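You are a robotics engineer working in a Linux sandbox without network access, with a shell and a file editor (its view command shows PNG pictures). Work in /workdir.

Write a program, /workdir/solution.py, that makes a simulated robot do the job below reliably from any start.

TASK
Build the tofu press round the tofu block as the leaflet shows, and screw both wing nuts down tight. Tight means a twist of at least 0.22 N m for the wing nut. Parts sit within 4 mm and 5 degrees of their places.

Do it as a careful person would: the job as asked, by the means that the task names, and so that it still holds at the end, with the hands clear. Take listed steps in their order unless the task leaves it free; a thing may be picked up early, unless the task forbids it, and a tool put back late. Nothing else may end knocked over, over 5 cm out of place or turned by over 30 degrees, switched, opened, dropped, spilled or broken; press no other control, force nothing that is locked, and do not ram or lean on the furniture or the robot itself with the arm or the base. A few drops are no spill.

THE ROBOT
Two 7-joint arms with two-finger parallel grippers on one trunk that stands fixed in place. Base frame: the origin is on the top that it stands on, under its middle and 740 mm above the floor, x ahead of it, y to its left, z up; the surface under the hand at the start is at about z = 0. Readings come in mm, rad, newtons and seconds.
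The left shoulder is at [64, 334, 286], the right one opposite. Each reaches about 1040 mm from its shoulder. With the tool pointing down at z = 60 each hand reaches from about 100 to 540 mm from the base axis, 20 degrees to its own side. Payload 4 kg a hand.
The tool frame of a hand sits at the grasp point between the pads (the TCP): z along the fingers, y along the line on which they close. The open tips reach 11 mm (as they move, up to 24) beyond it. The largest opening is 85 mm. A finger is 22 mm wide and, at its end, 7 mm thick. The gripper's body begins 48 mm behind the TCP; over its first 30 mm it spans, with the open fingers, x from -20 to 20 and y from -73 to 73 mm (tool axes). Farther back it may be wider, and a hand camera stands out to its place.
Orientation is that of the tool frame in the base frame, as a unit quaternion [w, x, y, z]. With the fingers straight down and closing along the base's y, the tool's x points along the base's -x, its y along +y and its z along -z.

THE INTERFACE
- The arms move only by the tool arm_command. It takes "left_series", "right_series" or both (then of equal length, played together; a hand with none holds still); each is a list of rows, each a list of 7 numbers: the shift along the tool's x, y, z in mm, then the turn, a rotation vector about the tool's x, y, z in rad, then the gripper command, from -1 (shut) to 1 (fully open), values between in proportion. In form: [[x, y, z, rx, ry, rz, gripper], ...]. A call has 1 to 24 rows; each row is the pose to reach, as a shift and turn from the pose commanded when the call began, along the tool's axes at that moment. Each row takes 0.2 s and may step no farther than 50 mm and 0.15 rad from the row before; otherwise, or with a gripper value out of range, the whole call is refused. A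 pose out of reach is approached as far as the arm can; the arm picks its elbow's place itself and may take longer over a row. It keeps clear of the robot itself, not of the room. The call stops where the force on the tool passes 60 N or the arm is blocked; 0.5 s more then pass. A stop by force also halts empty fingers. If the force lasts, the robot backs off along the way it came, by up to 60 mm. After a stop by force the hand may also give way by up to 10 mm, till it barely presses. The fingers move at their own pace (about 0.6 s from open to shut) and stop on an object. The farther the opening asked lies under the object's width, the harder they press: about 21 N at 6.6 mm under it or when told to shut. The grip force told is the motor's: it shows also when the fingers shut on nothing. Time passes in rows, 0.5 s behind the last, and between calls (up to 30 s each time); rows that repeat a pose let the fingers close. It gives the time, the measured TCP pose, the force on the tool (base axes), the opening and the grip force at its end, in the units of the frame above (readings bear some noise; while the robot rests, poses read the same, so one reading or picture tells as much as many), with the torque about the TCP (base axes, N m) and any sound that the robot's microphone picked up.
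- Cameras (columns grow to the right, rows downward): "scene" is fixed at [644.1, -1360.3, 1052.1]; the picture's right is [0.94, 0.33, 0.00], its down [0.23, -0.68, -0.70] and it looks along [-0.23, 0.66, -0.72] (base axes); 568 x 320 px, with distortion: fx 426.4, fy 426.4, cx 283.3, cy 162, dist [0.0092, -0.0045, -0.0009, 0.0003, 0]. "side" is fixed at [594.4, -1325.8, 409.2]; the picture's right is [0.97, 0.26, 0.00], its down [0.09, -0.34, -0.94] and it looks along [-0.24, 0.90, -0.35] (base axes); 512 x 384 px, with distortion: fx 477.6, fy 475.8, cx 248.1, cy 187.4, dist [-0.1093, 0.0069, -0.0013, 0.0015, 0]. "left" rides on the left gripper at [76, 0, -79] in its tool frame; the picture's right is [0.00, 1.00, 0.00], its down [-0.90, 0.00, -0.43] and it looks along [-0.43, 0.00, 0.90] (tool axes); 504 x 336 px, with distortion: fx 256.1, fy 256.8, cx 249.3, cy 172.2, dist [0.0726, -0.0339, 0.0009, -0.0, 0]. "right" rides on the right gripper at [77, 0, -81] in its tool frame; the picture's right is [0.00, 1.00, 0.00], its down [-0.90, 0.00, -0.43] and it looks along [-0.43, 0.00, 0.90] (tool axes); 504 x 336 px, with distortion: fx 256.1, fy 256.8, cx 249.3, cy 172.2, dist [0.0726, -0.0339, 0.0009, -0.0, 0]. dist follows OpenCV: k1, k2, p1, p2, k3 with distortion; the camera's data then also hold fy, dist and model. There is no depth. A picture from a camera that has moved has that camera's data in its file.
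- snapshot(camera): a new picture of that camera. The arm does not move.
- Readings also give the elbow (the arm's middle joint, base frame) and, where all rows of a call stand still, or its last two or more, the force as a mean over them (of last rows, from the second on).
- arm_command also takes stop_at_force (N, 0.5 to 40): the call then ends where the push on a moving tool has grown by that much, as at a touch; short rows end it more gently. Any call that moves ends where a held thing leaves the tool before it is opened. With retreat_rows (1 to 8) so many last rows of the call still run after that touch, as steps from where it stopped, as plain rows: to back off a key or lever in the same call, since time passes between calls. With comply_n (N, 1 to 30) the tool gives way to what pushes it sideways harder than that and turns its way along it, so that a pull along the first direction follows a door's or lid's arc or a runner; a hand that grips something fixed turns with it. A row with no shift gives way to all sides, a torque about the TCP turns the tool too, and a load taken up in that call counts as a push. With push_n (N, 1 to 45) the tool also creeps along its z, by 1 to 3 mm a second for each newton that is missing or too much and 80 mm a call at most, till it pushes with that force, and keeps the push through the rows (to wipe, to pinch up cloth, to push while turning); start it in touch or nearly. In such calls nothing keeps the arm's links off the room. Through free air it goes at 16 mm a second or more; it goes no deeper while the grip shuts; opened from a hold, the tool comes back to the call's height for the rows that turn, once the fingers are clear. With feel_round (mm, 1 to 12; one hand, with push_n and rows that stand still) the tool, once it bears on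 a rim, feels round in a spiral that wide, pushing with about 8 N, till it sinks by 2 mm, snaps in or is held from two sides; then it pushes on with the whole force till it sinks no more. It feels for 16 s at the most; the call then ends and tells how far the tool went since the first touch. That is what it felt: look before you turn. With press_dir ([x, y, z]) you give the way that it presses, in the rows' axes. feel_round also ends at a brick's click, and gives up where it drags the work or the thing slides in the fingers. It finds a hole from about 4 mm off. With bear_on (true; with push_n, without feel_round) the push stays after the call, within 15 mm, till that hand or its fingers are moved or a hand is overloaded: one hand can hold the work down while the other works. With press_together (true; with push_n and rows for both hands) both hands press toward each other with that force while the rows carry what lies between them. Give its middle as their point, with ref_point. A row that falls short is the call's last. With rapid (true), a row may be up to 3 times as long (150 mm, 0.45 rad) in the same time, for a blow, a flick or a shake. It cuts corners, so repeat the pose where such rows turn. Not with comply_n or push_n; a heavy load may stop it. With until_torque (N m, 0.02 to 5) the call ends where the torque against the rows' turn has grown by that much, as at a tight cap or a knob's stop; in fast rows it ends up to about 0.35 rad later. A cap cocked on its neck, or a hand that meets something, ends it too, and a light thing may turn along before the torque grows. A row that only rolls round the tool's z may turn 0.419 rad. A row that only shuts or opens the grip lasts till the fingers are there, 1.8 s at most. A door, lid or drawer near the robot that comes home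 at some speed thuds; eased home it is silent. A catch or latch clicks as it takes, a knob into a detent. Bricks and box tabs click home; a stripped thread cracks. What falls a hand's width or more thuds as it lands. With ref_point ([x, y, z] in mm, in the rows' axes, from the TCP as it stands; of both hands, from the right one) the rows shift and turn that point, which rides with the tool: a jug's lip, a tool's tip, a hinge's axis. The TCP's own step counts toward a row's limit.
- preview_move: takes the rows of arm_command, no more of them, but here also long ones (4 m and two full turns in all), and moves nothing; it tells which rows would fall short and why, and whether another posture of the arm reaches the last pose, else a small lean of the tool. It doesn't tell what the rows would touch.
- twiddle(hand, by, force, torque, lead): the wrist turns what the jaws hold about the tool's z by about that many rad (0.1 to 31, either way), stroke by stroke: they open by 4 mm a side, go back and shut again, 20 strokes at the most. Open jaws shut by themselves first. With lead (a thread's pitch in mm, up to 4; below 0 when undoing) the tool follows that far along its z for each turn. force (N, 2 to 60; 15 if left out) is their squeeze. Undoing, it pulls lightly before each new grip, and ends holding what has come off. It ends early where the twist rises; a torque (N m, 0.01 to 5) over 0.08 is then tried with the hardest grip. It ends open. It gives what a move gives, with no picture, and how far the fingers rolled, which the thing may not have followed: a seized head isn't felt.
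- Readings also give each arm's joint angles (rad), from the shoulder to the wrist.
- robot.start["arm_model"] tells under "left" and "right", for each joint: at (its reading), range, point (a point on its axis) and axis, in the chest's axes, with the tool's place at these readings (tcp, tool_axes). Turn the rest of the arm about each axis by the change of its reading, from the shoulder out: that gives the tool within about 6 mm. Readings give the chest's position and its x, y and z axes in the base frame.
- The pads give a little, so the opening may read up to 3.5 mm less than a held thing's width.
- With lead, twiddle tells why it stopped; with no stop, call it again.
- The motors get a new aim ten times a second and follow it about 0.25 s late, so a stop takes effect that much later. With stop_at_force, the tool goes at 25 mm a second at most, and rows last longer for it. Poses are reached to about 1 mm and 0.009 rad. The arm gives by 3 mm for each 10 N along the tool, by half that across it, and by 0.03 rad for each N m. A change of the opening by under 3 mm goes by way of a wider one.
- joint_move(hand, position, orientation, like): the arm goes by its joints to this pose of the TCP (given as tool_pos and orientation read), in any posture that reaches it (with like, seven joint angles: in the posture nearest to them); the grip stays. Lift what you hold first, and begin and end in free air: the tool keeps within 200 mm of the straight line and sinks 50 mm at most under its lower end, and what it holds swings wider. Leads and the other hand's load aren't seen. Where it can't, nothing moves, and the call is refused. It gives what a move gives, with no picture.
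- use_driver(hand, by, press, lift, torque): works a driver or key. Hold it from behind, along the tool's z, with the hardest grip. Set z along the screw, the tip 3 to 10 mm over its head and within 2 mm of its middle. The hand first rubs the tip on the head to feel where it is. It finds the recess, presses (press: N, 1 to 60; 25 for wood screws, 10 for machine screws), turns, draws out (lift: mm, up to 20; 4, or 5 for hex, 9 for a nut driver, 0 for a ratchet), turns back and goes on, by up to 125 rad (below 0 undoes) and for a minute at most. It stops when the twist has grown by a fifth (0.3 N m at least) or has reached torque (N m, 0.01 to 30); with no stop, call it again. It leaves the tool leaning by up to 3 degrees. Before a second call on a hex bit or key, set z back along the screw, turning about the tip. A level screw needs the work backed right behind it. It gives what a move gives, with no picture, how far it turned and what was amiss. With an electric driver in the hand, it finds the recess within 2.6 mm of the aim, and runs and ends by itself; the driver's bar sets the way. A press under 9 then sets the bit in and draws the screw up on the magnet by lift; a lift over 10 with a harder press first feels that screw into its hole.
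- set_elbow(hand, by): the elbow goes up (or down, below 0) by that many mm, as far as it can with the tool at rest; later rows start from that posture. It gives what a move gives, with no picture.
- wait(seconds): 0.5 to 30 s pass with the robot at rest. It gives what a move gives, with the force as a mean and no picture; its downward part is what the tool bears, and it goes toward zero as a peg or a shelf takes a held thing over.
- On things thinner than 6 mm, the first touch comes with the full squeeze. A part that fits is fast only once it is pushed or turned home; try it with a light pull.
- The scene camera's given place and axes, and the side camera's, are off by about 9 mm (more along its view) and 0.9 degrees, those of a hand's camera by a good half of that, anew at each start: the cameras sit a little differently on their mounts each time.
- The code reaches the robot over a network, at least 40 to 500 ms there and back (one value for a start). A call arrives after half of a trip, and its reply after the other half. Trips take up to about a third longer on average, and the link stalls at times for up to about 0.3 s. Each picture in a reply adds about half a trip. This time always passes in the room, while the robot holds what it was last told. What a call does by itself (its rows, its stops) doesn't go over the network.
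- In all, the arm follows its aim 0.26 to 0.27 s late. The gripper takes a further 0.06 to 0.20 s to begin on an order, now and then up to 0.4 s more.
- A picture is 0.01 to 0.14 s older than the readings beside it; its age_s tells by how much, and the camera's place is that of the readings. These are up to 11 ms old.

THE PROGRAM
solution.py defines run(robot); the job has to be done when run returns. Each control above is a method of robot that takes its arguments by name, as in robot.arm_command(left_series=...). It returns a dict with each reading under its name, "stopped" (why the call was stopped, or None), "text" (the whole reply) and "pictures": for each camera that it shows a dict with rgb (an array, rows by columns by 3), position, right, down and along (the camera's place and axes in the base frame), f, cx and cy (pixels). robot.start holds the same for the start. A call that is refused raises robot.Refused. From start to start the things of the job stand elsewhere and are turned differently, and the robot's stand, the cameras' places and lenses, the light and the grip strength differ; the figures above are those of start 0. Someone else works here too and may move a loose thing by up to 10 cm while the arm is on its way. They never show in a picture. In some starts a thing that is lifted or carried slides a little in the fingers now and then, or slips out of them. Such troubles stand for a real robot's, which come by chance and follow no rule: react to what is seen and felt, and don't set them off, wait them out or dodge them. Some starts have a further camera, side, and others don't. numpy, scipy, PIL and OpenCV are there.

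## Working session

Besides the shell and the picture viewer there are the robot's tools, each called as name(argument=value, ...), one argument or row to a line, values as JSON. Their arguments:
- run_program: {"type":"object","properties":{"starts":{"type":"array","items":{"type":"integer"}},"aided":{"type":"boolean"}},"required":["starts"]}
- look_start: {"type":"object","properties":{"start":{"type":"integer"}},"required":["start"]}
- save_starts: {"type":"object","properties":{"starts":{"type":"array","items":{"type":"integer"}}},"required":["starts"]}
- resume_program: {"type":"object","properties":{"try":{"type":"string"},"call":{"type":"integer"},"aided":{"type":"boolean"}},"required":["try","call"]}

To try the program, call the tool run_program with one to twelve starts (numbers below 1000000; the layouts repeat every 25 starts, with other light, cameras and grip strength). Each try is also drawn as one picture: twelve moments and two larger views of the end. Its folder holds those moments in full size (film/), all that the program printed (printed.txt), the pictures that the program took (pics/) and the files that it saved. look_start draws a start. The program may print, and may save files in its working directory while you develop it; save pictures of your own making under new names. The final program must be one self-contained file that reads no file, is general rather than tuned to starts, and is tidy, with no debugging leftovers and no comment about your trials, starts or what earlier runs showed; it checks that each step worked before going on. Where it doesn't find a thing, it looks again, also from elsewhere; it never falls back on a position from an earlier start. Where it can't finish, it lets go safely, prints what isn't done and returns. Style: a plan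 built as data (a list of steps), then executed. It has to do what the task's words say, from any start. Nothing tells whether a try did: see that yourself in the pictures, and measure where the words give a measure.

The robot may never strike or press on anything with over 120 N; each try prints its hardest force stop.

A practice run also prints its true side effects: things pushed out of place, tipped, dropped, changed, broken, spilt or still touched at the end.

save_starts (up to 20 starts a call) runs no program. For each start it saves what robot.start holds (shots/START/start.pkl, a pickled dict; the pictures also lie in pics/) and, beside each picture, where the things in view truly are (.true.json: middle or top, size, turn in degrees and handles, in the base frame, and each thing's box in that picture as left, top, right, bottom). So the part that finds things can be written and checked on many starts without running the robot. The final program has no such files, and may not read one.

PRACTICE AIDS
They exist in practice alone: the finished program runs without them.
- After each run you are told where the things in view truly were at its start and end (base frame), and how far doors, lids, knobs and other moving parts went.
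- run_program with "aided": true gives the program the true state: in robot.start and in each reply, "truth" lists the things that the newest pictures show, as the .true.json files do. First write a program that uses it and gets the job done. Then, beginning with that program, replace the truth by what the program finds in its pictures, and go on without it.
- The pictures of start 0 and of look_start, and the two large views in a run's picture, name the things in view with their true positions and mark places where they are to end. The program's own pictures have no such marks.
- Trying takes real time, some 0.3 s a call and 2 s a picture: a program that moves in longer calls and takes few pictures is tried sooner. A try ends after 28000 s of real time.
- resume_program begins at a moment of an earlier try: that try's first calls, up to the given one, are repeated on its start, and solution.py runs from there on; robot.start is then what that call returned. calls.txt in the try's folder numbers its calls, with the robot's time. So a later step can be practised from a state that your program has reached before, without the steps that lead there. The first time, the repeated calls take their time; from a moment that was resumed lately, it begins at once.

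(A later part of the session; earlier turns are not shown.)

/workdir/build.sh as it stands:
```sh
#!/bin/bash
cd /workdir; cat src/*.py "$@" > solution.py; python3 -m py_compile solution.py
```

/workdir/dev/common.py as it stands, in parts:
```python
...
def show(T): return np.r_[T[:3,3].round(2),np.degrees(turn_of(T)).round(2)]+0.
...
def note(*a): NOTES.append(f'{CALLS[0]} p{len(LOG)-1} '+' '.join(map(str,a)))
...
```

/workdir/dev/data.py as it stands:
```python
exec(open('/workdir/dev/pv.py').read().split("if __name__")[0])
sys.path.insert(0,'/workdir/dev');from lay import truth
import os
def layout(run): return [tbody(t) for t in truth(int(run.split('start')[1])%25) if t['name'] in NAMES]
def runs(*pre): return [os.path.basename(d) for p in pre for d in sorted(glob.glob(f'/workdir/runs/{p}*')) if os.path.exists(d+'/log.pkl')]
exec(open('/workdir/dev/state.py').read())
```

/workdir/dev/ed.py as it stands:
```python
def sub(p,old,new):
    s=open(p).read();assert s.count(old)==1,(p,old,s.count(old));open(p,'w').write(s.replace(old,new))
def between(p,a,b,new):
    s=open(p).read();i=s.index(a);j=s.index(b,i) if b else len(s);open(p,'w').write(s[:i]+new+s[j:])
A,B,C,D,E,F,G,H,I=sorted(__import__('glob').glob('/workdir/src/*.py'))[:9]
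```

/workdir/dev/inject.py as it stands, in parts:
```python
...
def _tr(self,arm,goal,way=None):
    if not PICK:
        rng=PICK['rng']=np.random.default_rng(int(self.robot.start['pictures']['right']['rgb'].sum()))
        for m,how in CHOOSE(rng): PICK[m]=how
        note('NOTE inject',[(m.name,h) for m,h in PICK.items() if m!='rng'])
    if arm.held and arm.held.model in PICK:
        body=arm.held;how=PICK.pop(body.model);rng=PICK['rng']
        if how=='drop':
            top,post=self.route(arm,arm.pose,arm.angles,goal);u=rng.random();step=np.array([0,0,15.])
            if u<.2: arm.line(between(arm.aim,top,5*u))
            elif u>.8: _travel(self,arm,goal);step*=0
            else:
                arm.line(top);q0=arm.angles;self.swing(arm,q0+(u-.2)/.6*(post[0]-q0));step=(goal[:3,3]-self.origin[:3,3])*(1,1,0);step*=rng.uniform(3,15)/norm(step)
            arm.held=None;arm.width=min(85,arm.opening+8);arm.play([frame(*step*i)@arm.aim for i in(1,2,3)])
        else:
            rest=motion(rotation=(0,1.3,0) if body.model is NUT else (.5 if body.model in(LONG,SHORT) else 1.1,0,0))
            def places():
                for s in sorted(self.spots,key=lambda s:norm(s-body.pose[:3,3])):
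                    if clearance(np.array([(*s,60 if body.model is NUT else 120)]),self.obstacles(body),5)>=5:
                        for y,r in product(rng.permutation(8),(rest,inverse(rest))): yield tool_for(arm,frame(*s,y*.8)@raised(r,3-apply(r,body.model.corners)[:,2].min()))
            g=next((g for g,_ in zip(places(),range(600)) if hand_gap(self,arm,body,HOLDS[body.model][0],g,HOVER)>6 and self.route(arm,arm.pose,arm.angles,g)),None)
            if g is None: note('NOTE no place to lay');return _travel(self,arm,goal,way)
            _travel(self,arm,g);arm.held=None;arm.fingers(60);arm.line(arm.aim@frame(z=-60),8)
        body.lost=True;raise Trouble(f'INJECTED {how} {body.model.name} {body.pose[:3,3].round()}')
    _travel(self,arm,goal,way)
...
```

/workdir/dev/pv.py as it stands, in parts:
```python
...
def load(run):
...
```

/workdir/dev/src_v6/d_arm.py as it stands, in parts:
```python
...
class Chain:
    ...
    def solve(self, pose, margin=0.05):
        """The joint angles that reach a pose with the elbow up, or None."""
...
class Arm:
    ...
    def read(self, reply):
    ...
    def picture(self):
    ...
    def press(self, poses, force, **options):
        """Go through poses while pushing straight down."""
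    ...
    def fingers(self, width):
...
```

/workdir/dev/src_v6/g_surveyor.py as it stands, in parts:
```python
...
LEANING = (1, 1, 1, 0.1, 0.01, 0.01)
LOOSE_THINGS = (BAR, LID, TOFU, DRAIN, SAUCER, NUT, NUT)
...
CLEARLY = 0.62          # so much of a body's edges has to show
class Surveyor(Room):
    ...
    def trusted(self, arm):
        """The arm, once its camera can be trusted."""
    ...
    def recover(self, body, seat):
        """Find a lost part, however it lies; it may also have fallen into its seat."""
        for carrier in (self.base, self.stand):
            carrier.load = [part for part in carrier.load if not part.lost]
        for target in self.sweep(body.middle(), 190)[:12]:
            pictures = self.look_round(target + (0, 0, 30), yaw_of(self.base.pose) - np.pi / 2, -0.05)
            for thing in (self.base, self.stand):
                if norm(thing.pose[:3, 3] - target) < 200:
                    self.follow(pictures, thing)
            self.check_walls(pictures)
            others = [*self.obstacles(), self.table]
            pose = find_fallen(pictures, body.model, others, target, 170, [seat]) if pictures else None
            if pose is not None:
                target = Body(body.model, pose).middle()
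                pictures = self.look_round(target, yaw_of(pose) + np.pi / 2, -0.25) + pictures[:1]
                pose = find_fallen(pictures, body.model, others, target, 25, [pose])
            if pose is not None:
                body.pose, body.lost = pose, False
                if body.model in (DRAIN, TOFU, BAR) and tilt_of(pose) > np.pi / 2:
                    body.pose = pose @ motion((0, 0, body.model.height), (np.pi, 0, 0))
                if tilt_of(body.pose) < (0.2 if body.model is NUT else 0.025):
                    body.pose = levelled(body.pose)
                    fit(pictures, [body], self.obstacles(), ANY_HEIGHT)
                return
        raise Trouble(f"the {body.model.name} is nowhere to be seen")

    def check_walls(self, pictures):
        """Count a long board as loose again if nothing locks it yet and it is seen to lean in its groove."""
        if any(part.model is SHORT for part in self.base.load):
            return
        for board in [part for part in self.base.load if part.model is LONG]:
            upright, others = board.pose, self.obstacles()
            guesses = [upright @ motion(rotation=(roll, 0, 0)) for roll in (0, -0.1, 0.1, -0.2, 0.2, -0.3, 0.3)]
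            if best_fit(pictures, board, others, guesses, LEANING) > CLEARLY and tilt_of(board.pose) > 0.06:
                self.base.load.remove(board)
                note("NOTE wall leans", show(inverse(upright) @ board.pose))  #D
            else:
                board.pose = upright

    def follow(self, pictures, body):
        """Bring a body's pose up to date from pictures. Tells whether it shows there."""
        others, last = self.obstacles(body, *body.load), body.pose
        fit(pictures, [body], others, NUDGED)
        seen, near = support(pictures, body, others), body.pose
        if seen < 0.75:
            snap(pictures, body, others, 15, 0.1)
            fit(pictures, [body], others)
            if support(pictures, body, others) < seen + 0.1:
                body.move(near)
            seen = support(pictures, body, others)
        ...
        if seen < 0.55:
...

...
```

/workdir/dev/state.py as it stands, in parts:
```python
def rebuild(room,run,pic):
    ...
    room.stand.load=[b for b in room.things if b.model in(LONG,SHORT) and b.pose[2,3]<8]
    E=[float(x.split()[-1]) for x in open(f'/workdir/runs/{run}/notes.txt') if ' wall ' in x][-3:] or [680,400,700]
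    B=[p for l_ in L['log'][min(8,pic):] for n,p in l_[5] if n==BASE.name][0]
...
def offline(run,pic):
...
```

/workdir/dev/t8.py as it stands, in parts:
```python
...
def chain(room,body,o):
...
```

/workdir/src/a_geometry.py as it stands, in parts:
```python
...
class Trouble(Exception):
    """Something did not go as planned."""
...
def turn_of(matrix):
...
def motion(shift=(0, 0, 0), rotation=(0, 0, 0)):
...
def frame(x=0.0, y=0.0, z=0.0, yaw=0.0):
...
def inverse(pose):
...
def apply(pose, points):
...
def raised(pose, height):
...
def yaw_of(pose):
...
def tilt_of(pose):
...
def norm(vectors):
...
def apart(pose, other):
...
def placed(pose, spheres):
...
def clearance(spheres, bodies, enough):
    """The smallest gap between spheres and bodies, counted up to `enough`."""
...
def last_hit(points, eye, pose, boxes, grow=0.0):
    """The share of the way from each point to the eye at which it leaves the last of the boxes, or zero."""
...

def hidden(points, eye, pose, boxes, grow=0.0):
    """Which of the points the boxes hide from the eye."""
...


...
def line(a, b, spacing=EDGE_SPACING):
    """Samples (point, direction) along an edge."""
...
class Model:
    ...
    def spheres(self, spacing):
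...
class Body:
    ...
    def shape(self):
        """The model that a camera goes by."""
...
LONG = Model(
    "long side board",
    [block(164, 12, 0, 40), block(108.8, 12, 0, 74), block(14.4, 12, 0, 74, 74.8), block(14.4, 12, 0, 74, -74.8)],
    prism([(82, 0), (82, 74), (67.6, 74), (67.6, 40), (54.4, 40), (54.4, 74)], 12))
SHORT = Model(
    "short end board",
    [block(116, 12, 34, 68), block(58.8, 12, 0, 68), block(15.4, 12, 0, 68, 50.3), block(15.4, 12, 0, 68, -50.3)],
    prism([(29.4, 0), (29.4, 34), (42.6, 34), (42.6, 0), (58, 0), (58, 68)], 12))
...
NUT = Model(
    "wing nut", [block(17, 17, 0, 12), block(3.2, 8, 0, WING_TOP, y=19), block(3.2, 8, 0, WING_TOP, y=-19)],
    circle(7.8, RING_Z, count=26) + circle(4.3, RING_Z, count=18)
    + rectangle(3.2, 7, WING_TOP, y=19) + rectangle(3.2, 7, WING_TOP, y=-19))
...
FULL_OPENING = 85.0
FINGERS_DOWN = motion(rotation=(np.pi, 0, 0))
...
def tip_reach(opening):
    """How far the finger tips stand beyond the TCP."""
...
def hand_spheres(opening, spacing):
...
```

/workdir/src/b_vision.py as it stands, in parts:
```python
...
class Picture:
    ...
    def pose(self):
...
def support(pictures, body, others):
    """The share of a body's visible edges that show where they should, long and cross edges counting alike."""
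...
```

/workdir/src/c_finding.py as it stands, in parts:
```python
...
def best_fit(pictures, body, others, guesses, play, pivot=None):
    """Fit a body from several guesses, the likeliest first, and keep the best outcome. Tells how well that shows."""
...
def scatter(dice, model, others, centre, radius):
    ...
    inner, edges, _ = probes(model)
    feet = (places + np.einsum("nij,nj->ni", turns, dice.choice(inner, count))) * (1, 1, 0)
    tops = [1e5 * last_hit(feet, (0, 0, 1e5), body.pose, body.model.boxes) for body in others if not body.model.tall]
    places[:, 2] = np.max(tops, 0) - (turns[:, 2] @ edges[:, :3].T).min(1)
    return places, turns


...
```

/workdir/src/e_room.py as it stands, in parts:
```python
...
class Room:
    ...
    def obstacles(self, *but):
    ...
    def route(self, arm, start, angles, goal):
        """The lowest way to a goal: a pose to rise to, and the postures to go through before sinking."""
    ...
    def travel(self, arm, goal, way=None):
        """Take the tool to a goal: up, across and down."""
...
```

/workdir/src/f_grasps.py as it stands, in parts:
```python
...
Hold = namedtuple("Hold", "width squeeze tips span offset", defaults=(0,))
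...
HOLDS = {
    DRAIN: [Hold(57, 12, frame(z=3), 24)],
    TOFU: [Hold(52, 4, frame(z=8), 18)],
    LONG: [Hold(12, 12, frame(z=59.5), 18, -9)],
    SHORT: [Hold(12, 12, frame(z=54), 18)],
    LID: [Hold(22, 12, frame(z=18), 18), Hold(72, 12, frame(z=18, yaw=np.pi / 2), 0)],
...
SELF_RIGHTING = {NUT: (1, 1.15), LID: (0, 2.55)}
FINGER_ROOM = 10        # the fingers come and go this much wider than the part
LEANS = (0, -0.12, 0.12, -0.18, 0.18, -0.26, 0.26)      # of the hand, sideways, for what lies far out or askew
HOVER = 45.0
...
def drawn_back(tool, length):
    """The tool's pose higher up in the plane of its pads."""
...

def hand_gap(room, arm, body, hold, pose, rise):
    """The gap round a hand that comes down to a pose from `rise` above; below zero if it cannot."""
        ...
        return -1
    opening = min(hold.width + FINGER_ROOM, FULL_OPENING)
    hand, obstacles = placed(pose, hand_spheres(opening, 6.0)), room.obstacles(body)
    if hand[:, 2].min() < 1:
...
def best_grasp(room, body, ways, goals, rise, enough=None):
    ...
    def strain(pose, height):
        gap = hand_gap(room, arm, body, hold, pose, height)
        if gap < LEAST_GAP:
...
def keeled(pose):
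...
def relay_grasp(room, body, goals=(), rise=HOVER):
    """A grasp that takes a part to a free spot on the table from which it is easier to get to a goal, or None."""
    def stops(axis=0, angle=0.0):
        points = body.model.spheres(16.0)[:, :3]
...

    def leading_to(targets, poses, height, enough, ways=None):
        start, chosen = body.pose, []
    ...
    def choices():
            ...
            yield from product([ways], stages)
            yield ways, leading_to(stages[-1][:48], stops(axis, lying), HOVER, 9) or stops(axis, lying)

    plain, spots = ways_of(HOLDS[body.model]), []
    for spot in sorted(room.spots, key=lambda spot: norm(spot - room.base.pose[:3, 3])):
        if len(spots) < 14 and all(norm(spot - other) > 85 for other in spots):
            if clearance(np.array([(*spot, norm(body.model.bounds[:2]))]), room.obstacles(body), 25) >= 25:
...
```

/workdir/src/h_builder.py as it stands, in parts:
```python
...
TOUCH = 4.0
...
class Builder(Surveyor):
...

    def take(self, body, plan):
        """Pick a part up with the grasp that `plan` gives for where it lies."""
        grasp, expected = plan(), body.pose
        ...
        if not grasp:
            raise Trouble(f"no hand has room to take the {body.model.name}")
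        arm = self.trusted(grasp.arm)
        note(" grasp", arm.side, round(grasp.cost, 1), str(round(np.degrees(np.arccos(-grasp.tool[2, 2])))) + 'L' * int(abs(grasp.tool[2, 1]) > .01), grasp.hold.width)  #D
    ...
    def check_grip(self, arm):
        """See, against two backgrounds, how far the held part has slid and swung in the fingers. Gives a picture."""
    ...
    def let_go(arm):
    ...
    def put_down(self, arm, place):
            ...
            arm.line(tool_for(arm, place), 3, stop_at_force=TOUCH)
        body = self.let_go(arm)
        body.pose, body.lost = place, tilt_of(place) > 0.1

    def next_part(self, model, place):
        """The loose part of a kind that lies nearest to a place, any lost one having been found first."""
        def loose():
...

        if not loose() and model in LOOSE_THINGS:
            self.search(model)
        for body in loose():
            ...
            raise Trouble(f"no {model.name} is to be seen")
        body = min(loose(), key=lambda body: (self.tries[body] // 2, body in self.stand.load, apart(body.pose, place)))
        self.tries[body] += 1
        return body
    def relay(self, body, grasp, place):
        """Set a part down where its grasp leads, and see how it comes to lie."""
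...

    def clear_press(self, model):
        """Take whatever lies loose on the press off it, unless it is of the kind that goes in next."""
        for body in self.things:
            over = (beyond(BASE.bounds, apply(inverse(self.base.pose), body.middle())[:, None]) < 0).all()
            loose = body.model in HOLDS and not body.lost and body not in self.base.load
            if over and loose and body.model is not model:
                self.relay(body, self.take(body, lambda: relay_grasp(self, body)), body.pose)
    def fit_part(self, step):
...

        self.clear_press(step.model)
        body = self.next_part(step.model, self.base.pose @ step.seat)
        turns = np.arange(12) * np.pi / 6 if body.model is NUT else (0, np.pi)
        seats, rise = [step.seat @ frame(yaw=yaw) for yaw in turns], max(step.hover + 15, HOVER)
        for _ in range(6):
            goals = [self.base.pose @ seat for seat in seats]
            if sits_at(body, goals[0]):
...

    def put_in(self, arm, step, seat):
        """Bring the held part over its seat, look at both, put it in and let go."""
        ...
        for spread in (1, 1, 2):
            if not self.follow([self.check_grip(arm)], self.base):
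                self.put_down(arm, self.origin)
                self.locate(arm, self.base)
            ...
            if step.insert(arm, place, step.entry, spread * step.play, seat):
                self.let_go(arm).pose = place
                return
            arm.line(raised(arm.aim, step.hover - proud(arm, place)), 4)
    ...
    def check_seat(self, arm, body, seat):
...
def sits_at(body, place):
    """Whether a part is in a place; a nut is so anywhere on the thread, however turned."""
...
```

```bash
cd /workdir && cat > dev/t16.py <<'EOF'
exec(open('/workdir/dev/data.py').read())
for s,p,res in ((333,36,'fell'),(333,47,'fell'),(333,58,'fell'),(333,69,'stood'),(339,33,'fell'),(339,44,'stood'),(339,81,'stood'),(342,38,'stood')):
    run=f'029_start{s}';room,arm=offline(run,p+1);L=pickle.load(open(f'runs/{run}/log.pkl','rb'))['log']
    body=[b for b in room.things if b.model is LONG and tilt_of(b.pose)>1][0];body.lost=True
    tool=body.pose@inverse(L[p][6][1]);pose=drawn_back(tool,HOVER);out=[]
    for k in (1,2,3):
        if L[p+k][0]!=L[p][0]: out.append('other arm');break
        q=arm.chain.solve(pose,-.1);way=room.route(arm,pose,q,L[p+k][2])
        if not way: out.append(None);pose=L[p+k][2];continue
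        Q=[q,arm.chain.solve(way[0],-.1),*way[1],arm.chain.solve(L[p+k][2],-.1)]
        out.append([round(min(clearance(arm.spheres(a+(b-a)*t,6.),[body],99) for t in np.linspace(0,1,25))) for a,b in zip(Q,Q[1:])]);pose=L[p+k][2]
    T=[[(t['foot_top_z'][1]) for t in L[p+k][4] if t['name']==LONG.name and t['tilt']>30] for k in(1,2,3)]
    print(s,p,res,'tool z',tool[2,3].round(),'x up',tool[2,0].round(2),out,T)
EOF
OMP_NUM_THREADS=1 python3 dev/t16.py
```

```text
333 36 fell tool z 73.0 x up -0.87 [[3, -5, 41], [41, 39, 44], [44, 39, 40]] [[12.0], [12.0], [12.0]]
333 47 fell tool z 98.0 x up -0.87 [[4, -5, 40], [40, 38, 44], [44, 39, 40]] [[12.0], [12.0], [12.0]]
333 58 fell tool z 97.0 x up -0.87 [[4, -5, 40], [40, 38, 44], [44, 39, 40]] [[28.0], [28.0], [28.0]]
333 69 stood tool z 86.0 x up -0.87 [[5, 5, 40], [40, 39, 39], [39, 39, 47]] [[164.0], [164.0], [164.0]]
339 33 fell tool z 85.0 x up -0.8 [[4, -4, 52], [52, 39, 40], [40, 39, 40]] [[12.0], [12.0], [12.0]]
339 44 stood tool z 86.0 x up -0.79 [[5, 10, 39], [39, 39, 41], [41, 38, 42]] [[164.0], [164.0], [164.0]]
339 81 stood tool z 86.0 x up -0.79 [[5, 10, 40], [40, 39, 41], [41, 38, 42]] [[164.0], [164.0], [164.0]]
342 38 stood tool z 86.0 x up -0.8 [[5, 5, 54], [54, 41, 42], [42, 42, 42]] [[164.0], [164.0], [164.0]]
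```

```bash
cd /workdir && cat dev/resume.py; ls dev; cat dev/x3.py | head -20; grep -n "lost" src/*.py | cut -c1-170
```

```text
# ./build.sh dev/common.py dev/logged.py dev/state.py dev/resume.py dev/xN.py ; xN sets WHERE=(run,pic) and trial(room)
def _run(robot):
    L=pickle.load(open(f'/workdir/runs/{WHERE[0]}/log.pkl','rb'));robot.start=robot.r.start=L['start'];room=Builder(robot);rebuild(room,*WHERE)
    r=robot.wait(seconds=.5)
    for a in room.arms:
        a.read(r);a.aim=a.pose;a.width=a.opening
        if a.pose[2,3]>900: room.parked.add(a)
    trial(room)
aided.py
cal2.pkl
col.py
collect.py
collect2.py
common.py
data.py
drops.py
ed.py
ext.py
fake.py
fallen.py
grip.py
inhand.py
inject.py
kin.py
lay.py
leaf.py
logged.py
m2.py
m3.py
meas.py
mont.py
mont2.py
mv.py
n.sh
orth.py
pan.py
plan.py
pv.py
reach.py
rel.py
resume.py
src_v1
src_v2
src_v3
src_v4
src_v5
src_v6
state.py
sum.py
t1.py
t10.py
t11.py
t12.py
t13.py
t14.py
t15.py
t16.py
t2.py
t3.py
t4.py
t5.py
t6.py
t7.py
t8.py
t9.py
tr.py
vis.py
walls.py
x1.py
x2.py
x3.py
x4.py
xlib.py
zoom.py
WHERE=('015_start13',43,NUT)
def trial(room,arm):
    now=inverse(room.base.pose)@arm.pose@arm.grip
    seat=frame(ROD_X,0,137,yaw_of(now))
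    def state(w): note(w,show(inverse(room.base.pose@seat)@arm.pose)[:3],arm.force,arm.moment,arm.opening,round(arm.angles[6],3),str(arm.stopped)[:120])
    def tr():
        arm.picture()
        note('   T',[(t['centre'],t['foot_top_z'][0],t['yaw'],t['tilt']) for t in LOG[-1][4] if t['name'] in('wing nut','press base') and t['centre'][2]>30])
    arm.swing(arm.chain.solve(room.goal(arm,seat,z=15)))
    arm.line(room.goal(arm,seat,z=-2),1,stop_at_force=2.5);state('touch');tr()
    arm.fingers(56);arm.line(raised(arm.aim,30));tr()
    rod=apply(room.base.pose,(ROD_X,0,0));lean=.18
    def fork(z,roll): return frame(*rod[:2],z+7,.6)@motion(rotation=(0,-lean,0))@FINGERS_DOWN@frame(z=-tip_reach(22),yaw=roll)
    mid=arm.chain.solve(fork(137,1.0))[6]+1.0;a=mid-2.4;note(arm.chain.solve(fork(137,a)))
    a0=a+(yaw_of(fork(137,a))-yaw_of(room.base.pose@seat)-np.pi/2)%np.pi
    arm.swing(arm.chain.solve(fork(167,a0)));arm.fingers(58);z=137
    arm.line(fork(z,a0),4,stop_at_force=3)
    for k in range(18):
        arm.fingers(22);state('shut')
        n=10 if k<10 else 48
src/a_geometry.py:217:        self.lost = False           # if so, the pose tells only where it was last
src/d_arm.py:86:                body.lost = True
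src/e_room.py:26:        return [body for body in self.things + self.fixtures + self.walls if body not in but and not body.lost]
src/g_surveyor.py:137:        """Find a lost part, however it lies; it may also have fallen into its seat."""
src/g_surveyor.py:139:            carrier.load = [part for part in carrier.load if not part.lost]
src/g_surveyor.py:153:                body.pose, body.lost = pose, False
src/g_surveyor.py:213:        body.lost = body is not self.base
src/h_builder.py:111:        body.pose, body.lost = place, tilt_of(place) > 0.1
src/h_builder.py:114:        """The loose part of a kind that lies nearest to a place, any lost one having been found first."""
src/h_builder.py:116:            return [body for body in self.things if body.model is model and (body.lost or body not in self.base.load)]
src/h_builder.py:121:            if body.lost:
src/h_builder.py:122:                built = [part for part in self.base.load if not part.lost]
src/h_builder.py:135:        if body.lost:
src/h_builder.py:142:            loose = body.model in HOLDS and not body.lost and body not in self.base.load
src/h_builder.py:197:        body.lost = True
src/h_builder.py:262:                    self.let_go(arm).lost = True
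src/i_plan.py:29:    for title in [title for title, part in done.items() if part and (part.lost or part not in builder.base.load)]:
```

```bash
cd /workdir && cat > /tmp/e.py <<'EOF'
import sys;sys.path.insert(0,'/workdir/dev')
from ed import *
sub(H,'''        body = self.let_go(arm)
        body.pose, body.lost = place, tilt_of(place) > 0.1
''','''        self.let_go(arm).pose = place
''')
sub(H,'''        if body.lost:
            self.recover(body, place)

''','''        if tilt_of(grasp.goal) > 0.1:
            self.recover(body, place)

''')
sub(H,'''        body = min(loose(), key=lambda body: (self.tries[body] // 2, body in self.stand.load, apart(body.pose, place)))
''','''        body = min(loose(), key=rank)
''')
sub(H,'''        if not loose() and model in LOOSE_THINGS:
''','''        def rank(body):
            way = apart(body.pose, place)
            return min(way, 60), self.tries[body] // 2, body in self.stand.load, way

        if not loose() and model in LOOSE_THINGS:
''')
between(H,'    def clear_press','        for body in self.things:','''    def clear_press(self, chosen):
        """Take whatever lies loose on the press off it, but for the part that goes in next."""
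''')
sub(H,'if over and loose and body.model is not model:','if over and loose and body is not chosen:')
sub(H,'''        self.clear_press(step.model)
        body = self.next_part(step.model, self.base.pose @ step.seat)
''','''        body = self.next_part(step.model, self.base.pose @ step.seat)
        self.clear_press(body)
''')
between(H,'''        for _ in range(6):
            goals =''','    def put_in','''        for carries in count():
            goals = [self.base.pose @ seat for seat in seats]
            if sits_at(body, goals[0]):
                self.base.load.append(body)
                return body
            if carries == 6:
                raise Trouble(f"the {body.model.name} gets no nearer to its place")
            grasp = self.take(body, plan)
            seat = next((seat for seat, goal in zip(seats, goals) if goal is grasp.goal), None)
            if seat is None:
                self.relay(body, grasp, goals[0])
            else:
                self.put_in(grasp.arm, step, seat)
                self.check_seat(grasp.arm, body, seat)

''')
sub(H,'for carries in count():','for carries_left in range(6, -1, -1):')
sub(H,'if carries == 6:','if not carries_left:')
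sub(H,'''            if not self.follow([self.check_grip(arm)], self.base):
''','''            picture = self.check_grip(arm)
            if not self.walls_stand([picture]):
                raise Trouble("a long side board has been upset")
            if not self.follow([picture], self.base):
''')
sub(G,'self.check_walls(pictures)','self.walls_stand(pictures)')
between(G,'    def check_walls','    def follow','''    def walls_stand(self, pictures):
        """Whether the long boards in the press stand upright; one that is seen to lean counts as loose again."""
        load = self.base.load
        if not any(part.model is SHORT for part in load):
            self.base.load = [part for part in load if not (part.model is LONG and self.leans(pictures, part))]
        return self.base.load == load

    def leans(self, pictures, board):
        """Whether the pictures show that a board has tipped in its groove; if so, it gets that pose."""
        upright, others = board.pose, self.obstacles()
        plain = max(support(pictures, board, others), CLEARLY)
        guesses = [upright @ motion(rotation=(roll, 0, 0)) for roll in (-0.28, 0.28, -0.2, 0.2)]
        leans = plain < 0.8 and best_fit(pictures, board, others, guesses, LEANING) > plain and tilt_of(board.pose) > 0.12
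        if leans: note("NOTE wall leans", show(inverse(upright) @ board.pose))  #D
        if not leans:
            board.pose = upright
        return leans

''')
sub(G,'"""Find a lost part, however it lies; it may also have fallen into its seat."""','"""Find a part that has fallen, however it lies; it may also have fallen into its seat."""')
sub(G,'others = [*self.obstacles(), self.table]','others = [*self.obstacles(body), self.table]')
sub(G,'''        raise Trouble(f"the {body.model.name} is nowhere''','''        body.lost = True
        raise Trouble(f"the {body.model.name} is nowhere''')
EOF
python3 /tmp/e.py; cat > dev/t17.py <<'EOF'
# leaning walls seen from the last look before putting a board in
exec(open('/workdir/dev/data.py').read())
def one(r):
    L,P=load(r);out=[];G=L['log']
    for i in range(2,len(P)):
        if G[i][6] and G[i][6][0] in(LONG.name,SHORT.name) and G[i-1][6] and 12<G[i-1][2][2,3]-G[i][2][2,3]<18:
            room,arm=offline(r,i)
            if apart(G[i][2],room.base.pose)>120: continue
            room.base.load=[b for b in room.base.load if b.pose[2,3]<45]
            if any(b.model is SHORT for b in room.base.load): continue
            for b in room.base.load:
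                if b.model is LONG:
                    up=b.pose;o=room.obstacles();s=support([P[i]],b,o)
                    t=best_fit([P[i]],b,o,[up@motion(rotation=(a,0,0)) for a in(-.28,.28,-.2,.2)],LEANING);a=tilt_of(b.pose);b.pose=up
                    out.append((round(s,2),round(t,2),round(a,2),r,i,room.leans([P[i]],b)));b.pose=up
    return out
from multiprocessing import Pool;cv2.setNumThreads(1)
R=sum(Pool(2).map(one,runs(*sys.argv[1:])),[]);print(len(R))
for x in sorted(R,key=lambda x:x[0]-x[1]*(x[2]>.12))[:16]: print(*x)
EOF
./build.sh dev/common.py dev/logged.py; head -5 dev/vis.py; OMP_NUM_THREADS=1 python3 dev/t17.py 027 028 029
```

```text
import sys,pickle,time;sys.path.insert(0,'/workdir')
import glob
for f in sorted(glob.glob('/workdir/src/*.py')): exec(compile(open(f).read(),f,'exec'))
NAMES={'press base':BASE,'tofu press leaflet':LEAFLET,'drain board':DRAIN,'tofu block':TOFU,'long side board':LONG,'short end board':SHORT,'pressing lid':LID,'cross bar':BAR,'wing nut':NUT,'board stand':STAND,'oblong saucer':SAUCER}
def tbody(t):multiprocessing.pool.RemoteTraceback: 
"""
Traceback (most recent call last):
  File "/workdir/dev/t17.py", line 7, in one
    room,arm=offline(r,i)
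             ~~~~~~~^^^^^
  File "<string>", line 17, in offline
  File "<string>", line 9, in rebuild
ValueError: could not convert string to float: '0.24]'
"""

The above exception was the direct cause of the following exception:

Traceback (most recent call last):
  File "/workdir/dev/t17.py", line 18, in <module>
    R=sum(Pool(2).map(one,runs(*sys.argv[1:])),[]);print(len(R))
          ~~~~~~~~~~~^^^^^^^^^^^^^^^^^^^^^^^^^
ValueError: could not convert string to float: '0.24]'
```

```bash
cd /workdir && sed -i "s/if ' wall ' in x\]/if ' wall ' in x and 'NOTE' not in x]/" dev/state.py; OMP_NUM_THREADS=1 python3 dev/t17.py 027 028 029 2>&1 | tail -18
```

```text
  File "/workdir/src/g_surveyor.py", line 176, in leans
    if leans: note("NOTE wall leans", show(inverse(upright) @ board.pose))  #D
              ^^^^
NameError: name 'note' is not defined. Did you mean: 'None'?
"""

The above exception was the direct cause of the following exception:

Traceback (most recent call last):
  File "/workdir/dev/t17.py", line 18, in <module>
    R=sum(Pool(2).map(one,runs(*sys.argv[1:])),[]);print(len(R))
          ~~~~~~~~~~~^^^^^^^^^^^^^^^^^^^^^^^^^
NameError: name 'note' is not defined
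```

```bash
cd /workdir && echo "def note(*a): pass" >> dev/data.py; OMP_NUM_THREADS=1 python3 dev/t17.py 027 028 029 2>&1 | tail -18
```

```text
94
0.14 0.96 0.28 029_start330 62 True
0.16 0.93 0.28 029_start330 60 True
0.18 0.89 0.27 029_start330 58 True
0.24 0.92 0.28 029_start330 49 True
0.34 0.53 0.17 027_start402 30 False
0.34 0.49 0.16 029_start330 81 False
0.36 0.28 0.21 029_start330 81 False
0.47 0.31 0.25 029_start330 62 False
0.55 0.39 0.15 027_start402 44 False
0.66 0.5 0.17 029_start342 60 False
0.53 0.36 0.19 029_start330 75 False
0.58 0.38 0.29 029_start330 47 False
0.7 0.49 0.16 029_start330 47 False
0.8 0.55 0.15 028_start501 38 False
0.76 0.51 0.17 029_start336 36 False
0.67 0.41 0.14 027_start410 30 False
```

```bash
cd /workdir && cat > /tmp/e.py <<'EOF'
import sys;sys.path.insert(0,'/workdir/dev')
from ed import *
s=open(F).read().rstrip('\n')
s+='''


def best_drag(room, body):
    """An arm, a pose of its shut fingers on top of a part, and a shift that takes the part into the open; or None."""
    def room_at(shift):
        return clearance(placed(motion(shift) @ body.pose, body.shape.spheres(6.0)), room.obstacles(body), 40)

    middle, choices = body.middle(), []
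    top = np.append(middle[:2], 1e4 * last_hit(middle[None] * (1, 1, 0), middle + (0, 0, 1e4), body.pose, body.shape.boxes))
    for heading, length in product(yaw_of(room.base.pose) + np.arange(16) * np.pi / 8, (30, 50, 80)):
        shift = length * frame(yaw=heading)[:3, 0]
        gaps = [room_at(share * shift) for share in np.linspace(0, 1, 9)]
        if min(gaps) > min(gaps[0], 1) - 0.5:
            choices.append((0.1 * length - gaps[-1], shift))
    hold, angles = Hold(-FINGER_ROOM, 0, None, 0), (0, -0.2, 0.2, -0.4, 0.4)
    for _, shift in sorted(choices, key=lambda choice: choice[0]):
        for tilt, lean in sorted(product(angles, angles), key=norm):
            for arm, yaw in product(sorted(room.arms, key=lambda arm: not arm.mount.known), np.arange(12) * np.pi / 6):
                tips = frame(*top, yaw_of(body.pose) + yaw) @ FINGERS_DOWN @ motion(rotation=(lean, tilt, 0))
                pose = raised(tips, 11 * abs(tilt) + 7 * abs(lean)) @ frame(z=-tip_reach(0))
                if clearance(placed(raised(pose, 3), hand_spheres(0, 6.0)), [body], 1) >= 1 and all(
                        hand_gap(room, arm, body, hold, motion(share * shift) @ pose, HOVER) > 3 for share in (0, 1, 0.5)):
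                    return arm, pose, shift
    return None


'''
open(F,'w').write(s)
EOF
python3 /tmp/e.py; cat > dev/x5.py <<'EOF'
WHERE=('029_start330',121)
def trial(room):
    body=[b for b in room.things if b.model in HOLDS and keeled(b.pose)][0]
    def tr(arm):
        arm.picture();T=[t for t in LOG[-1][4] if t['name']==body.model.name];t=min(T,key=lambda t:norm(body.middle()-t['centre']));note('   T',t['centre'],t['foot_top_z'],t['yaw'],t['tilt']);return t
    for force in (4,8):
        t0=time.process_time();arm,pose,shift=best_drag(room,body);note('drag',arm.side,show(pose),shift,180-np.degrees(tilt_of(pose)),time.process_time()-t0)
        arm.fingers(0);room.travel(arm,raised(pose,HOVER));tr(arm)
        arm.line(raised(pose,5),5,stop_at_force=3);arm.line(raised(pose,-6),1,stop_at_force=2);note('touch',arm.pose[2,3]-pose[2,3],arm.force)
        arm.press([motion(shift*max(k,0)/18)@arm.aim for k in range(-3,19)],force);note('dragged',arm.pose[:3,3]-pose[:3,3],arm.force,arm.stopped)
        arm.line(raised(arm.aim,HOVER),8);tr(arm)
        room.recover(body,body.pose)
EOF
./build.sh dev/common.py dev/logged.py dev/state.py dev/resume.py dev/x5.py; cat > /tmp/t.py <<'EOF'
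exec(open('/workdir/dev/data.py').read())
for run,p in(('029_start330',121),('029_start339',29)):
    room,arm=offline(run,p);body=[b for b in room.things if b.model in HOLDS and keeled(b.pose)][0];t0=time.time();a,pose,shift=best_drag(room,body);print(a.side,show(pose),shift,180-np.degrees(tilt_of(pose)),time.time()-t0)
EOF
OMP_NUM_THREADS=1 python3 /tmp/t.py
```

```text
right [ 456.31  -44.76   46.2    83.36 -152.55  -15.31] [ 35.37414359 -35.33652452   0.        ] 11.459155902616487 0.2806870937347412
right [ 729.66 -236.76   35.5   163.77   74.71    0.  ] [ 21.22194929 -21.20445398   0.        ] 0.0 0.16572070121765137
```

resume_program(
  try="029_start330",
  call=606,
  aided=true,
)

```text
start 330: the program ran to its end; ended at 1505 s after 49 calls; force stops 0; side effects: none; picture: runs/030_start330/film.png
truly, at the start (base frame, mm): drain board middle [349.0, 323.0, 8.0], turned 21.0 degrees; tofu block middle [280.0, -441.0, 22.0], turned -7.0 degrees; long side board middle [337.0, -242.0, 43.0], turned -4.0 degrees; long side board middle [385.0, -245.0, 43.0], turned -4.0 degrees; short end board middle [241.0, -236.0, 40.0], turned -4.0 degrees; short end board middle [289.0, -239.0, 40.0], turned -4.0 degrees; pressing lid middle [246.0, -17.0, 20.0], turned -93.0 degrees; cross bar middle [117.0, 85.0, 8.0], turned 179.0 degrees; wing nut middle [128.0, -78.0, 11.0], turned 153.0 degrees; wing nut middle [489.0, -28.0, 11.0], turned 112.0 degrees; board stand middle [313.0, -240.0, 8.0], turned -94.0 degrees; tofu press leaflet middle [632.0, -27.0, 133.0], turned -86.0 degrees; press base middle [370.0, 0.0, 71.0], turned -90.0 degrees; oblong saucer middle [280.0, -441.0, 5.0], turned -4.0 degrees
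truly, at the end (base frame, mm): drain board middle [371.0, 0.0, 30.0], turned -90.0 degrees; tofu block middle [370.0, 0.0, 56.0], turned 90.0 degrees; long side board middle [334.0, 0.0, 53.0], turned 0.0 degrees; long side board middle [406.0, 0.0, 53.0], turned 0.0 degrees; short end board middle [370.0, -61.0, 56.0], turned 90.0 degrees; short end board middle [370.0, 61.0, 56.0], turned -90.0 degrees; pressing lid middle [369.0, 0.0, 94.0], turned -90.0 degrees; cross bar middle [371.0, 0.0, 122.0], turned 90.0 degrees; wing nut middle [128.0, -78.0, 11.0], turned 153.0 degrees; wing nut middle [468.0, -59.0, 11.0], turned 40.0 degrees; tofu press leaflet middle [632.0, -27.0, 133.0], turned -86.0 degrees; press base middle [370.0, 0.0, 71.0], turned -90.0 degrees; board stand middle [312.0, -240.0, 8.0], turned -94.0 degrees; oblong saucer middle [280.0, -441.0, 5.0], turned -4.0 degrees
```

```bash
cd /workdir && d=$(ls -td runs/* | head -1); echo $d; cut -c1-200 $d/notes.txt
```

```text
runs/030_start330
1 p-1 drag right [ 456.31  -44.76   46.2    83.36 -152.55  -15.31] [ 35.37414359 -35.33652452   0.        ] 11.459155902616487 0.451805821
6 p0    T [452.0, -42.0, 11.0] [0.0, 21.0] 88.0 180
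8 p0 touch -0.9974765224658171 [-0.8 -1.1  1.3]
9 p0 dragged [ 35.18795553 -35.63513673 -15.89747652] [-0.2  0.7  0.3] None
11 p1    T [452.0, -49.0, 8.0] [-6.0, 21.0] 81.0 124
19 p4   follow press base [-0.13 -0.12 -0.01] 0.8
19 p4 NOTE fallen wing nut [469.26 -47.33   7.73] 83 1.55 0.71
25 p7 NOTE fallen wing nut [461.12 -50.45  13.57] 138 1.33 0.72
25 p7 drag right [ 458.9   -49.84   41.93  -16.55 -167.77   -1.66] [ 35.36753812 -35.34313579   0.        ] 11.459155902616459 0.3484785850000023
30 p8    T [452.0, -49.0, 8.0] [-6.0, 21.0] 81.0 124
32 p8 touch 2.5724504114219826 [-0.8 -0.3  0.5]
33 p8 dragged [ 33.20037546 -32.16203934 -16.22754959] [-6.   1.6  9.6] None
35 p9    T [468.0, -59.0, 11.0] [0.0, 21.0] 40.0 0
43 p12   follow press base [0.06 0.13 0.02] 0.78
43 p12 NOTE fallen wing nut [467.91 -59.5   -0.25] 2 1.85 0.8
49 p15 NOTE fallen wing nut [468.08 -59.47  -0.69] 2 1.87 0.91
49 p15 cpu 44
```

```bash
cd /workdir && sed -i "s/^WHERE=.*/WHERE=('029_start339',29)/" dev/x5.py; ./build.sh dev/common.py dev/logged.py dev/state.py dev/resume.py dev/x5.py
```

```text
(no output)
```

resume_program(
  try="029_start339",
  call=117,
  aided=true,
)

```text
start 339: the program ran to its end; ended at 518 s after 48 calls; force stops 0; side effects: none; picture: runs/031_start339/film.png
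truly, at the start (base frame, mm): drain board middle [188.0, -28.0, 8.0], turned -61.0 degrees; tofu block middle [365.0, -532.0, 18.0], turned -58.0 degrees; long side board middle [589.0, -396.0, 43.0], turned 42.0 degrees; long side board middle [625.0, -364.0, 43.0], turned 42.0 degrees; short end board middle [517.0, -460.0, 40.0], turned 42.0 degrees; short end board middle [553.0, -428.0, 40.0], turned 42.0 degrees; pressing lid middle [391.0, -316.0, 20.0], turned -47.0 degrees; cross bar middle [151.0, -142.0, 8.0], turned -28.0 degrees; wing nut middle [285.0, -409.0, 11.0], turned 103.0 degrees; wing nut middle [328.0, -33.0, 11.0], turned -37.0 degrees; tofu press leaflet middle [547.0, 54.0, 133.0], turned -34.0 degrees; board stand middle [571.0, -412.0, 8.0], turned -48.0 degrees; oblong saucer middle [689.0, -534.0, 5.0], turned 45.0 degrees; press base middle [438.0, -198.0, 71.0], turned -45.0 degrees
truly, at the end (base frame, mm): drain board middle [439.0, -198.0, 30.0], turned -45.0 degrees; tofu block middle [439.0, -197.0, 56.0], turned -45.0 degrees; long side board middle [589.0, -396.0, 43.0], turned 42.0 degrees; long side board middle [770.0, -276.0, 6.0], turned -43.0 degrees; short end board middle [517.0, -460.0, 40.0], turned 42.0 degrees; short end board middle [553.0, -428.0, 40.0], turned 42.0 degrees; pressing lid middle [391.0, -316.0, 20.0], turned -47.0 degrees; cross bar middle [151.0, -142.0, 8.0], turned -28.0 degrees; wing nut middle [285.0, -409.0, 11.0], turned 103.0 degrees; wing nut middle [328.0, -33.0, 11.0], turned -37.0 degrees; board stand middle [571.0, -412.0, 8.0], turned -48.0 degrees; tofu press leaflet middle [547.0, 54.0, 133.0], turned -34.0 degrees; press base middle [438.0, -198.0, 71.0], turned -45.0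 degrees; oblong saucer middle [689.0, -534.0, 5.0], turned 45.0 degrees
```

```bash
cd /workdir && d=$(ls -td runs/* | head -1); echo $d; cut -c1-200 $d/notes.txt
```

```text
runs/031_start339
1 p-1 drag right [ 729.66 -236.76   35.5   163.77   74.71    0.  ] [ 21.22194929 -21.20445398   0.        ] 0.0 0.18108002699999992
6 p0    T [729.0, -237.0, 6.0] [0.0, 12.0] -41.0 90
8 p0 touch 0.3035037420858657 [-0.6  0.3  1.1]
9 p0 dragged [ 21.44123058 -19.14146236   0.40350374] [0.  0.4 2.8] None
11 p1    T [749.0, -256.0, 6.0] [0.0, 12.0] -41.0 90
19 p4 NOTE fallen long side board [ 777.7  -280.46    4.75] 90 2.47 0.97
25 p7 NOTE fallen long side board [ 777.67 -280.52    5.57] 90 2.37 0.95
25 p7 drag right [ 749.9  -256.07   35.54  164.03   74.13    0.  ] [ 21.22194929 -21.20445398   0.        ] 0.0 0.2704868779999998
29 p8    T [749.0, -256.0, 6.0] [0.0, 12.0] -41.0 90
31 p8 touch -0.038720464285383116 [-0.9 -0.4  1.6]
32 p8 dragged [ 22.00393927 -18.12914982   0.06127954] [-1.8  1.8  9.1] None
34 p9    T [770.0, -276.0, 6.0] [0.0, 12.0] -43.0 90
42 p12 NOTE fallen long side board [ 797.97 -301.47    5.05] 89 2.34 0.9
48 p15 NOTE fallen long side board [ 798.05 -301.47    5.34] 90 2.39 0.95
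48 p15 cpu 50
```

```bash
cd /workdir && cat > /tmp/e.py <<'EOF'
import sys;sys.path.insert(0,'/workdir/dev')
from ed import *
between(F,'''    def stops(axis=0''','''    def leading_to''','''    def resting(*rotations):
        rests, points = [motion(rotation=rotation) for rotation in rotations], body.model.spheres(16.0)[:, :3]
        rests = [raised(rest, -apply(rest, points)[:, 2].min() if tilt_of(rest) else 0) for rest in rests]
        return [frame(*spot, k * np.pi / 4) @ rest for spot, k, rest in product(spots, range(8), rests)]

    def stops(axis=0, angle=0.0):
        return resting(*(way * np.eye(3)[axis] for way in {angle, -angle}))

''')
sub(F,''' or stops(axis, lying)
''',''' or stops(axis, lying)
            if body.model is NUT:
                yield ways, stops(axis, NUT_ON_ITS_SIDE)
            yield ways, resting(turn_of(body.pose))
''')
sub(F,'''FINGER_ROOM = 10 ''','''NUT_ON_ITS_SIDE = 1.7
FINGER_ROOM = 10 ''')
sub(F,'''def hand_gap(room, arm, body, hold, pose, rise):''','''def hand_gap(room, arm, body, opening, pose, rise):''')
sub(F,'''    opening = min(hold.width + FINGER_ROOM, FULL_OPENING)
''','')
sub(F,'hand_gap(room, arm, body, hold, pose, height)','hand_gap(room, arm, body, hold.width + FINGER_ROOM, pose, height)')
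sub(A,'''def hidden(points''','''def tops(points, pose, boxes):
    """How high boxes reach over each of the points, or zero."""
    return 1e5 * last_hit(points * (1, 1, 0), (0, 0, 1e5), pose, boxes)


def hidden(points''')
between(C,'''    feet = (places''','''    return places, turns''','''    feet = places + np.einsum("nij,nj->ni", turns, dice.choice(inner, count))
    ground = np.max([tops(feet, body.pose, body.model.boxes) for body in others if not body.model.tall], 0)
    places[:, 2] = ground - (turns[:, 2] @ edges[:, :3].T).min(1)
''')
between(F,'def best_drag',None,'''def best_drag(room, body):
    """An arm, a pose of its shut fingers on top of a part, and a shift that takes the part into the open."""
    def gap_at(shift):
        return clearance(placed(motion(shift) @ body.pose, body.shape.spheres(6.0)), room.obstacles(body), 40)

    middle, shifts, poses = body.middle(), [], []
    for heading, length in product(yaw_of(room.base.pose) + np.arange(16) * np.pi / 8, (30, 50, 80)):
        shift = length * frame(yaw=heading)[:3, 0]
        gaps = [gap_at(share * shift) for share in np.linspace(0, 1, 9)]
        if min(gaps) > min(gaps[0], 1) - 0.5:
            shifts.append((0.1 * length + 0.15 * norm(middle + shift - room.base.middle()) - gaps[-1], shift))
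    top, slants = (*middle[:2], *tops(middle[None], body.pose, body.shape.boxes)), (0, -0.2, 0.2, -0.4, 0.4)
    for (lean, tilt), yaw in product(sorted(product(slants, slants), key=norm), np.arange(12) * np.pi / 6):
        tips = frame(*top, yaw_of(body.pose) + yaw) @ FINGERS_DOWN @ motion(rotation=(lean, tilt, 0))
        pose = raised(tips, 11 * abs(tilt) + 7 * abs(lean)) @ frame(z=-tip_reach(0))
        if clearance(placed(raised(pose, 10), hand_spheres(0, 6.0)), [body], 1) >= 1:
            poses.append(pose)
    for (_, shift), pose, arm in product(sorted(shifts, key=lambda entry: entry[0]), poses, room.arms):
        if all(hand_gap(room, arm, body, 0, motion(share * shift) @ pose, HOVER) > 3 for share in (0, 1, 0.5)):
            return arm, pose, shift
    raise Trouble(f"no hand has room to take the {body.model.name}")


''')
sub(H,'''            raise Trouble(f"no hand has room to take the {body.model.name}")
''','''            self.drag(body)
            raise Trouble(f"the {body.model.name} had to be drawn into the open first")
''')
sub(H,'''    def take(self, body, plan):
''','''    def drag(self, body):
        """Draw a part that no hand can get round into the open, with the shut fingers on top of it."""
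        arm, pose, shift = best_drag(self, body)
        note("NOTE drag", arm.side, show(pose), shift)  #D
        self.trusted(arm).fingers(0)
        self.travel(arm, drawn_back(pose, HOVER))
        if arm.line(raised(pose, 12), 5, stop_at_force=TOUCH):
            arm.line(raised(pose, -6), 1, stop_at_force=2)
            arm.press([motion(shift * max(row, 0) / 18) @ arm.aim for row in range(-3, 19)], 5)
        body.pose, body.lost = motion(shift) @ body.pose, True

    def take(self, body, plan):
''')
sub('/workdir/dev/inject.py','HOLDS[body.model][0],g','HOLDS[body.model][0].width+10,g')
EOF
python3 /tmp/e.py; ./build.sh dev/common.py dev/logged.py; ls /tmp/fallen_* | wc -l; time OMP_NUM_THREADS=1 timeout 560 python3 dev/t8.py 029:330:121 025 | cut -c1-190
```

```text
8
029:330:121 wing  tilt 179 z 11: r w46 0>0 rest179 c5.3; r w46 0>0 rest179 c0.0; r w46 0>0 rest179 c0.0; r w46 0>0 rest179 c0.0; r w46 0>0 rest179 c0.0; 18s
1 p19 tofu  tilt 8 z 96: r w52 5>7 rest0 c0.6; 0s
1 p47 cross tilt 2 z 8: r w30 17>0 rest0 c14.1; l w30 0>0 rest0 c0.1; 4s
1 p53 wing  tilt 4 z 10: r w46 5>7 rest0 c0.6; 0s
1 p59 wing  tilt 81 z 11: r w3 59>22 rest0 c27.1; r w46 0>0 rest0 c0.1; 1s
13 p44 short tilt 7 z 40: r w12 17>15 rest0 c4.3; 1s
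13 p56 cross tilt 1 z 82: r w30 1>0 rest0 c5.4; 1s
13 p62 wing  tilt 4 z 10: r w46 4>0 rest0 c0.1; 0s
13 p68 wing  tilt 70 z 12: STUCK 3s
2 p13 drain tilt 18 z 37: r w57 11>0 rest0 c4.9; r w57 7>7 rest0 c3.0; 8s
2 p19 tofu  tilt 0 z 22: r w52 8>7 rest0 c1.5; 0s
2 p25 long  tilt 8 z 48: r w12 8>0 rest0 c0.2; 0s
2 p31 long  tilt 9 z 48: r w12 9>0 rest0 c0.2; 0s
2 p37 short tilt 102 z 27: r w68 40>53 rest90 c5.7; l w12 53>37 rest0 c4.9; l w12 37>37 rest0 c3.5; 237s
2 p43 short tilt 5 z 54: r w12 12>7 rest0 c3.7; 1s
2 p54 cross tilt 1 z 8: l w30 1>0 rest0 c0.1; 0s
2 p60 wing  tilt 126 z 8: l w46 37>58 rest32 c12.1; l w46 0>0 rest0 c0.3; 2s
21 p13 drain tilt 5 z 28: r w57 12>7 rest0 c2.7; 1s
21 p19 tofu  tilt 17 z 44: l w52 18>7 rest0 c1.7; 0s
21 p25 long  tilt 3 z 57: r w12 3>0 rest0 c0.1; 0s
21 p31 long  tilt 23 z 56: r w12 23>0 rest0 c0.2; 0s
21 p37 short tilt 1 z 50: l w12 37>37 rest0 c3.5; 1s
21 p43 short tilt 1 z 50: l w12 37>37 rest0 c3.6; 1s
21 p57 wing  tilt 99 z 8: l w46 22>55 rest23 c5.9; r w46 22>22 rest0 c1.6; 1s

24 p19 tofu  tilt 0 z 18: r w52 8>7 rest0 c0.7; 0s
24 p25 long  tilt 0 z 53: r w12 0>0 rest0 c0.1; 0s
24 p31 long  tilt 2 z 56: r w12 2>0 rest0 c0.1; 0s
24 p37 short tilt 90 z 22: STUCK 93s
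24 p43 short tilt 85 z 17: r w68 30>53 rest90 c7.2; r w12 53>37 rest0 c4.8; r w12 37>37 rest0 c3.5; 162s
24 p49 press tilt 27 z 30: l w22 28>7 rest0 c2.6; 0s
24 p55 cross tilt 1 z 8: r w30 1>0 rest0 c0.9; 0s
24 p61 wing  tilt 1 z 48: r w46 1>0 rest0 c0.2; 0s
24 p67 wing  tilt 1 z 32: l w18 7>7 rest0 c8.5; 0s
4 p44 short tilt 90 z 21: r w68 37>53 rest90 c7.4; l w12 53>37 rest0 c7.5 NOROUTE; l w12 15>15 rest0 c6.3; 199s
4 p50 press tilt 2 z 112: r w22 2>0 rest0 c0.1; 0s
4 p56 cross tilt 89 z 62: r w16 5>60 rest90 c10.6; l w30 53>37 rest0 c6.7; r w30 0>0 rest0 c0.2; 11s
8 p27 long  tilt 35 z 54: r w12 52>37 rest0 c11.7; r w12 0>0 rest0 c2.4; 2s
8 p51 press tilt 140 z 22: r w58 40>34 rest146 c1.1; r w12 56>58 rest32 c11.6; r w22 0>0 rest0 c0.2; 77s
8 p57 cross tilt 0 z 8: l w30 0>0 rest0 c0.1; 0s
real	7m49.875s
user	13m38.911s
sys	0m2.204s
```

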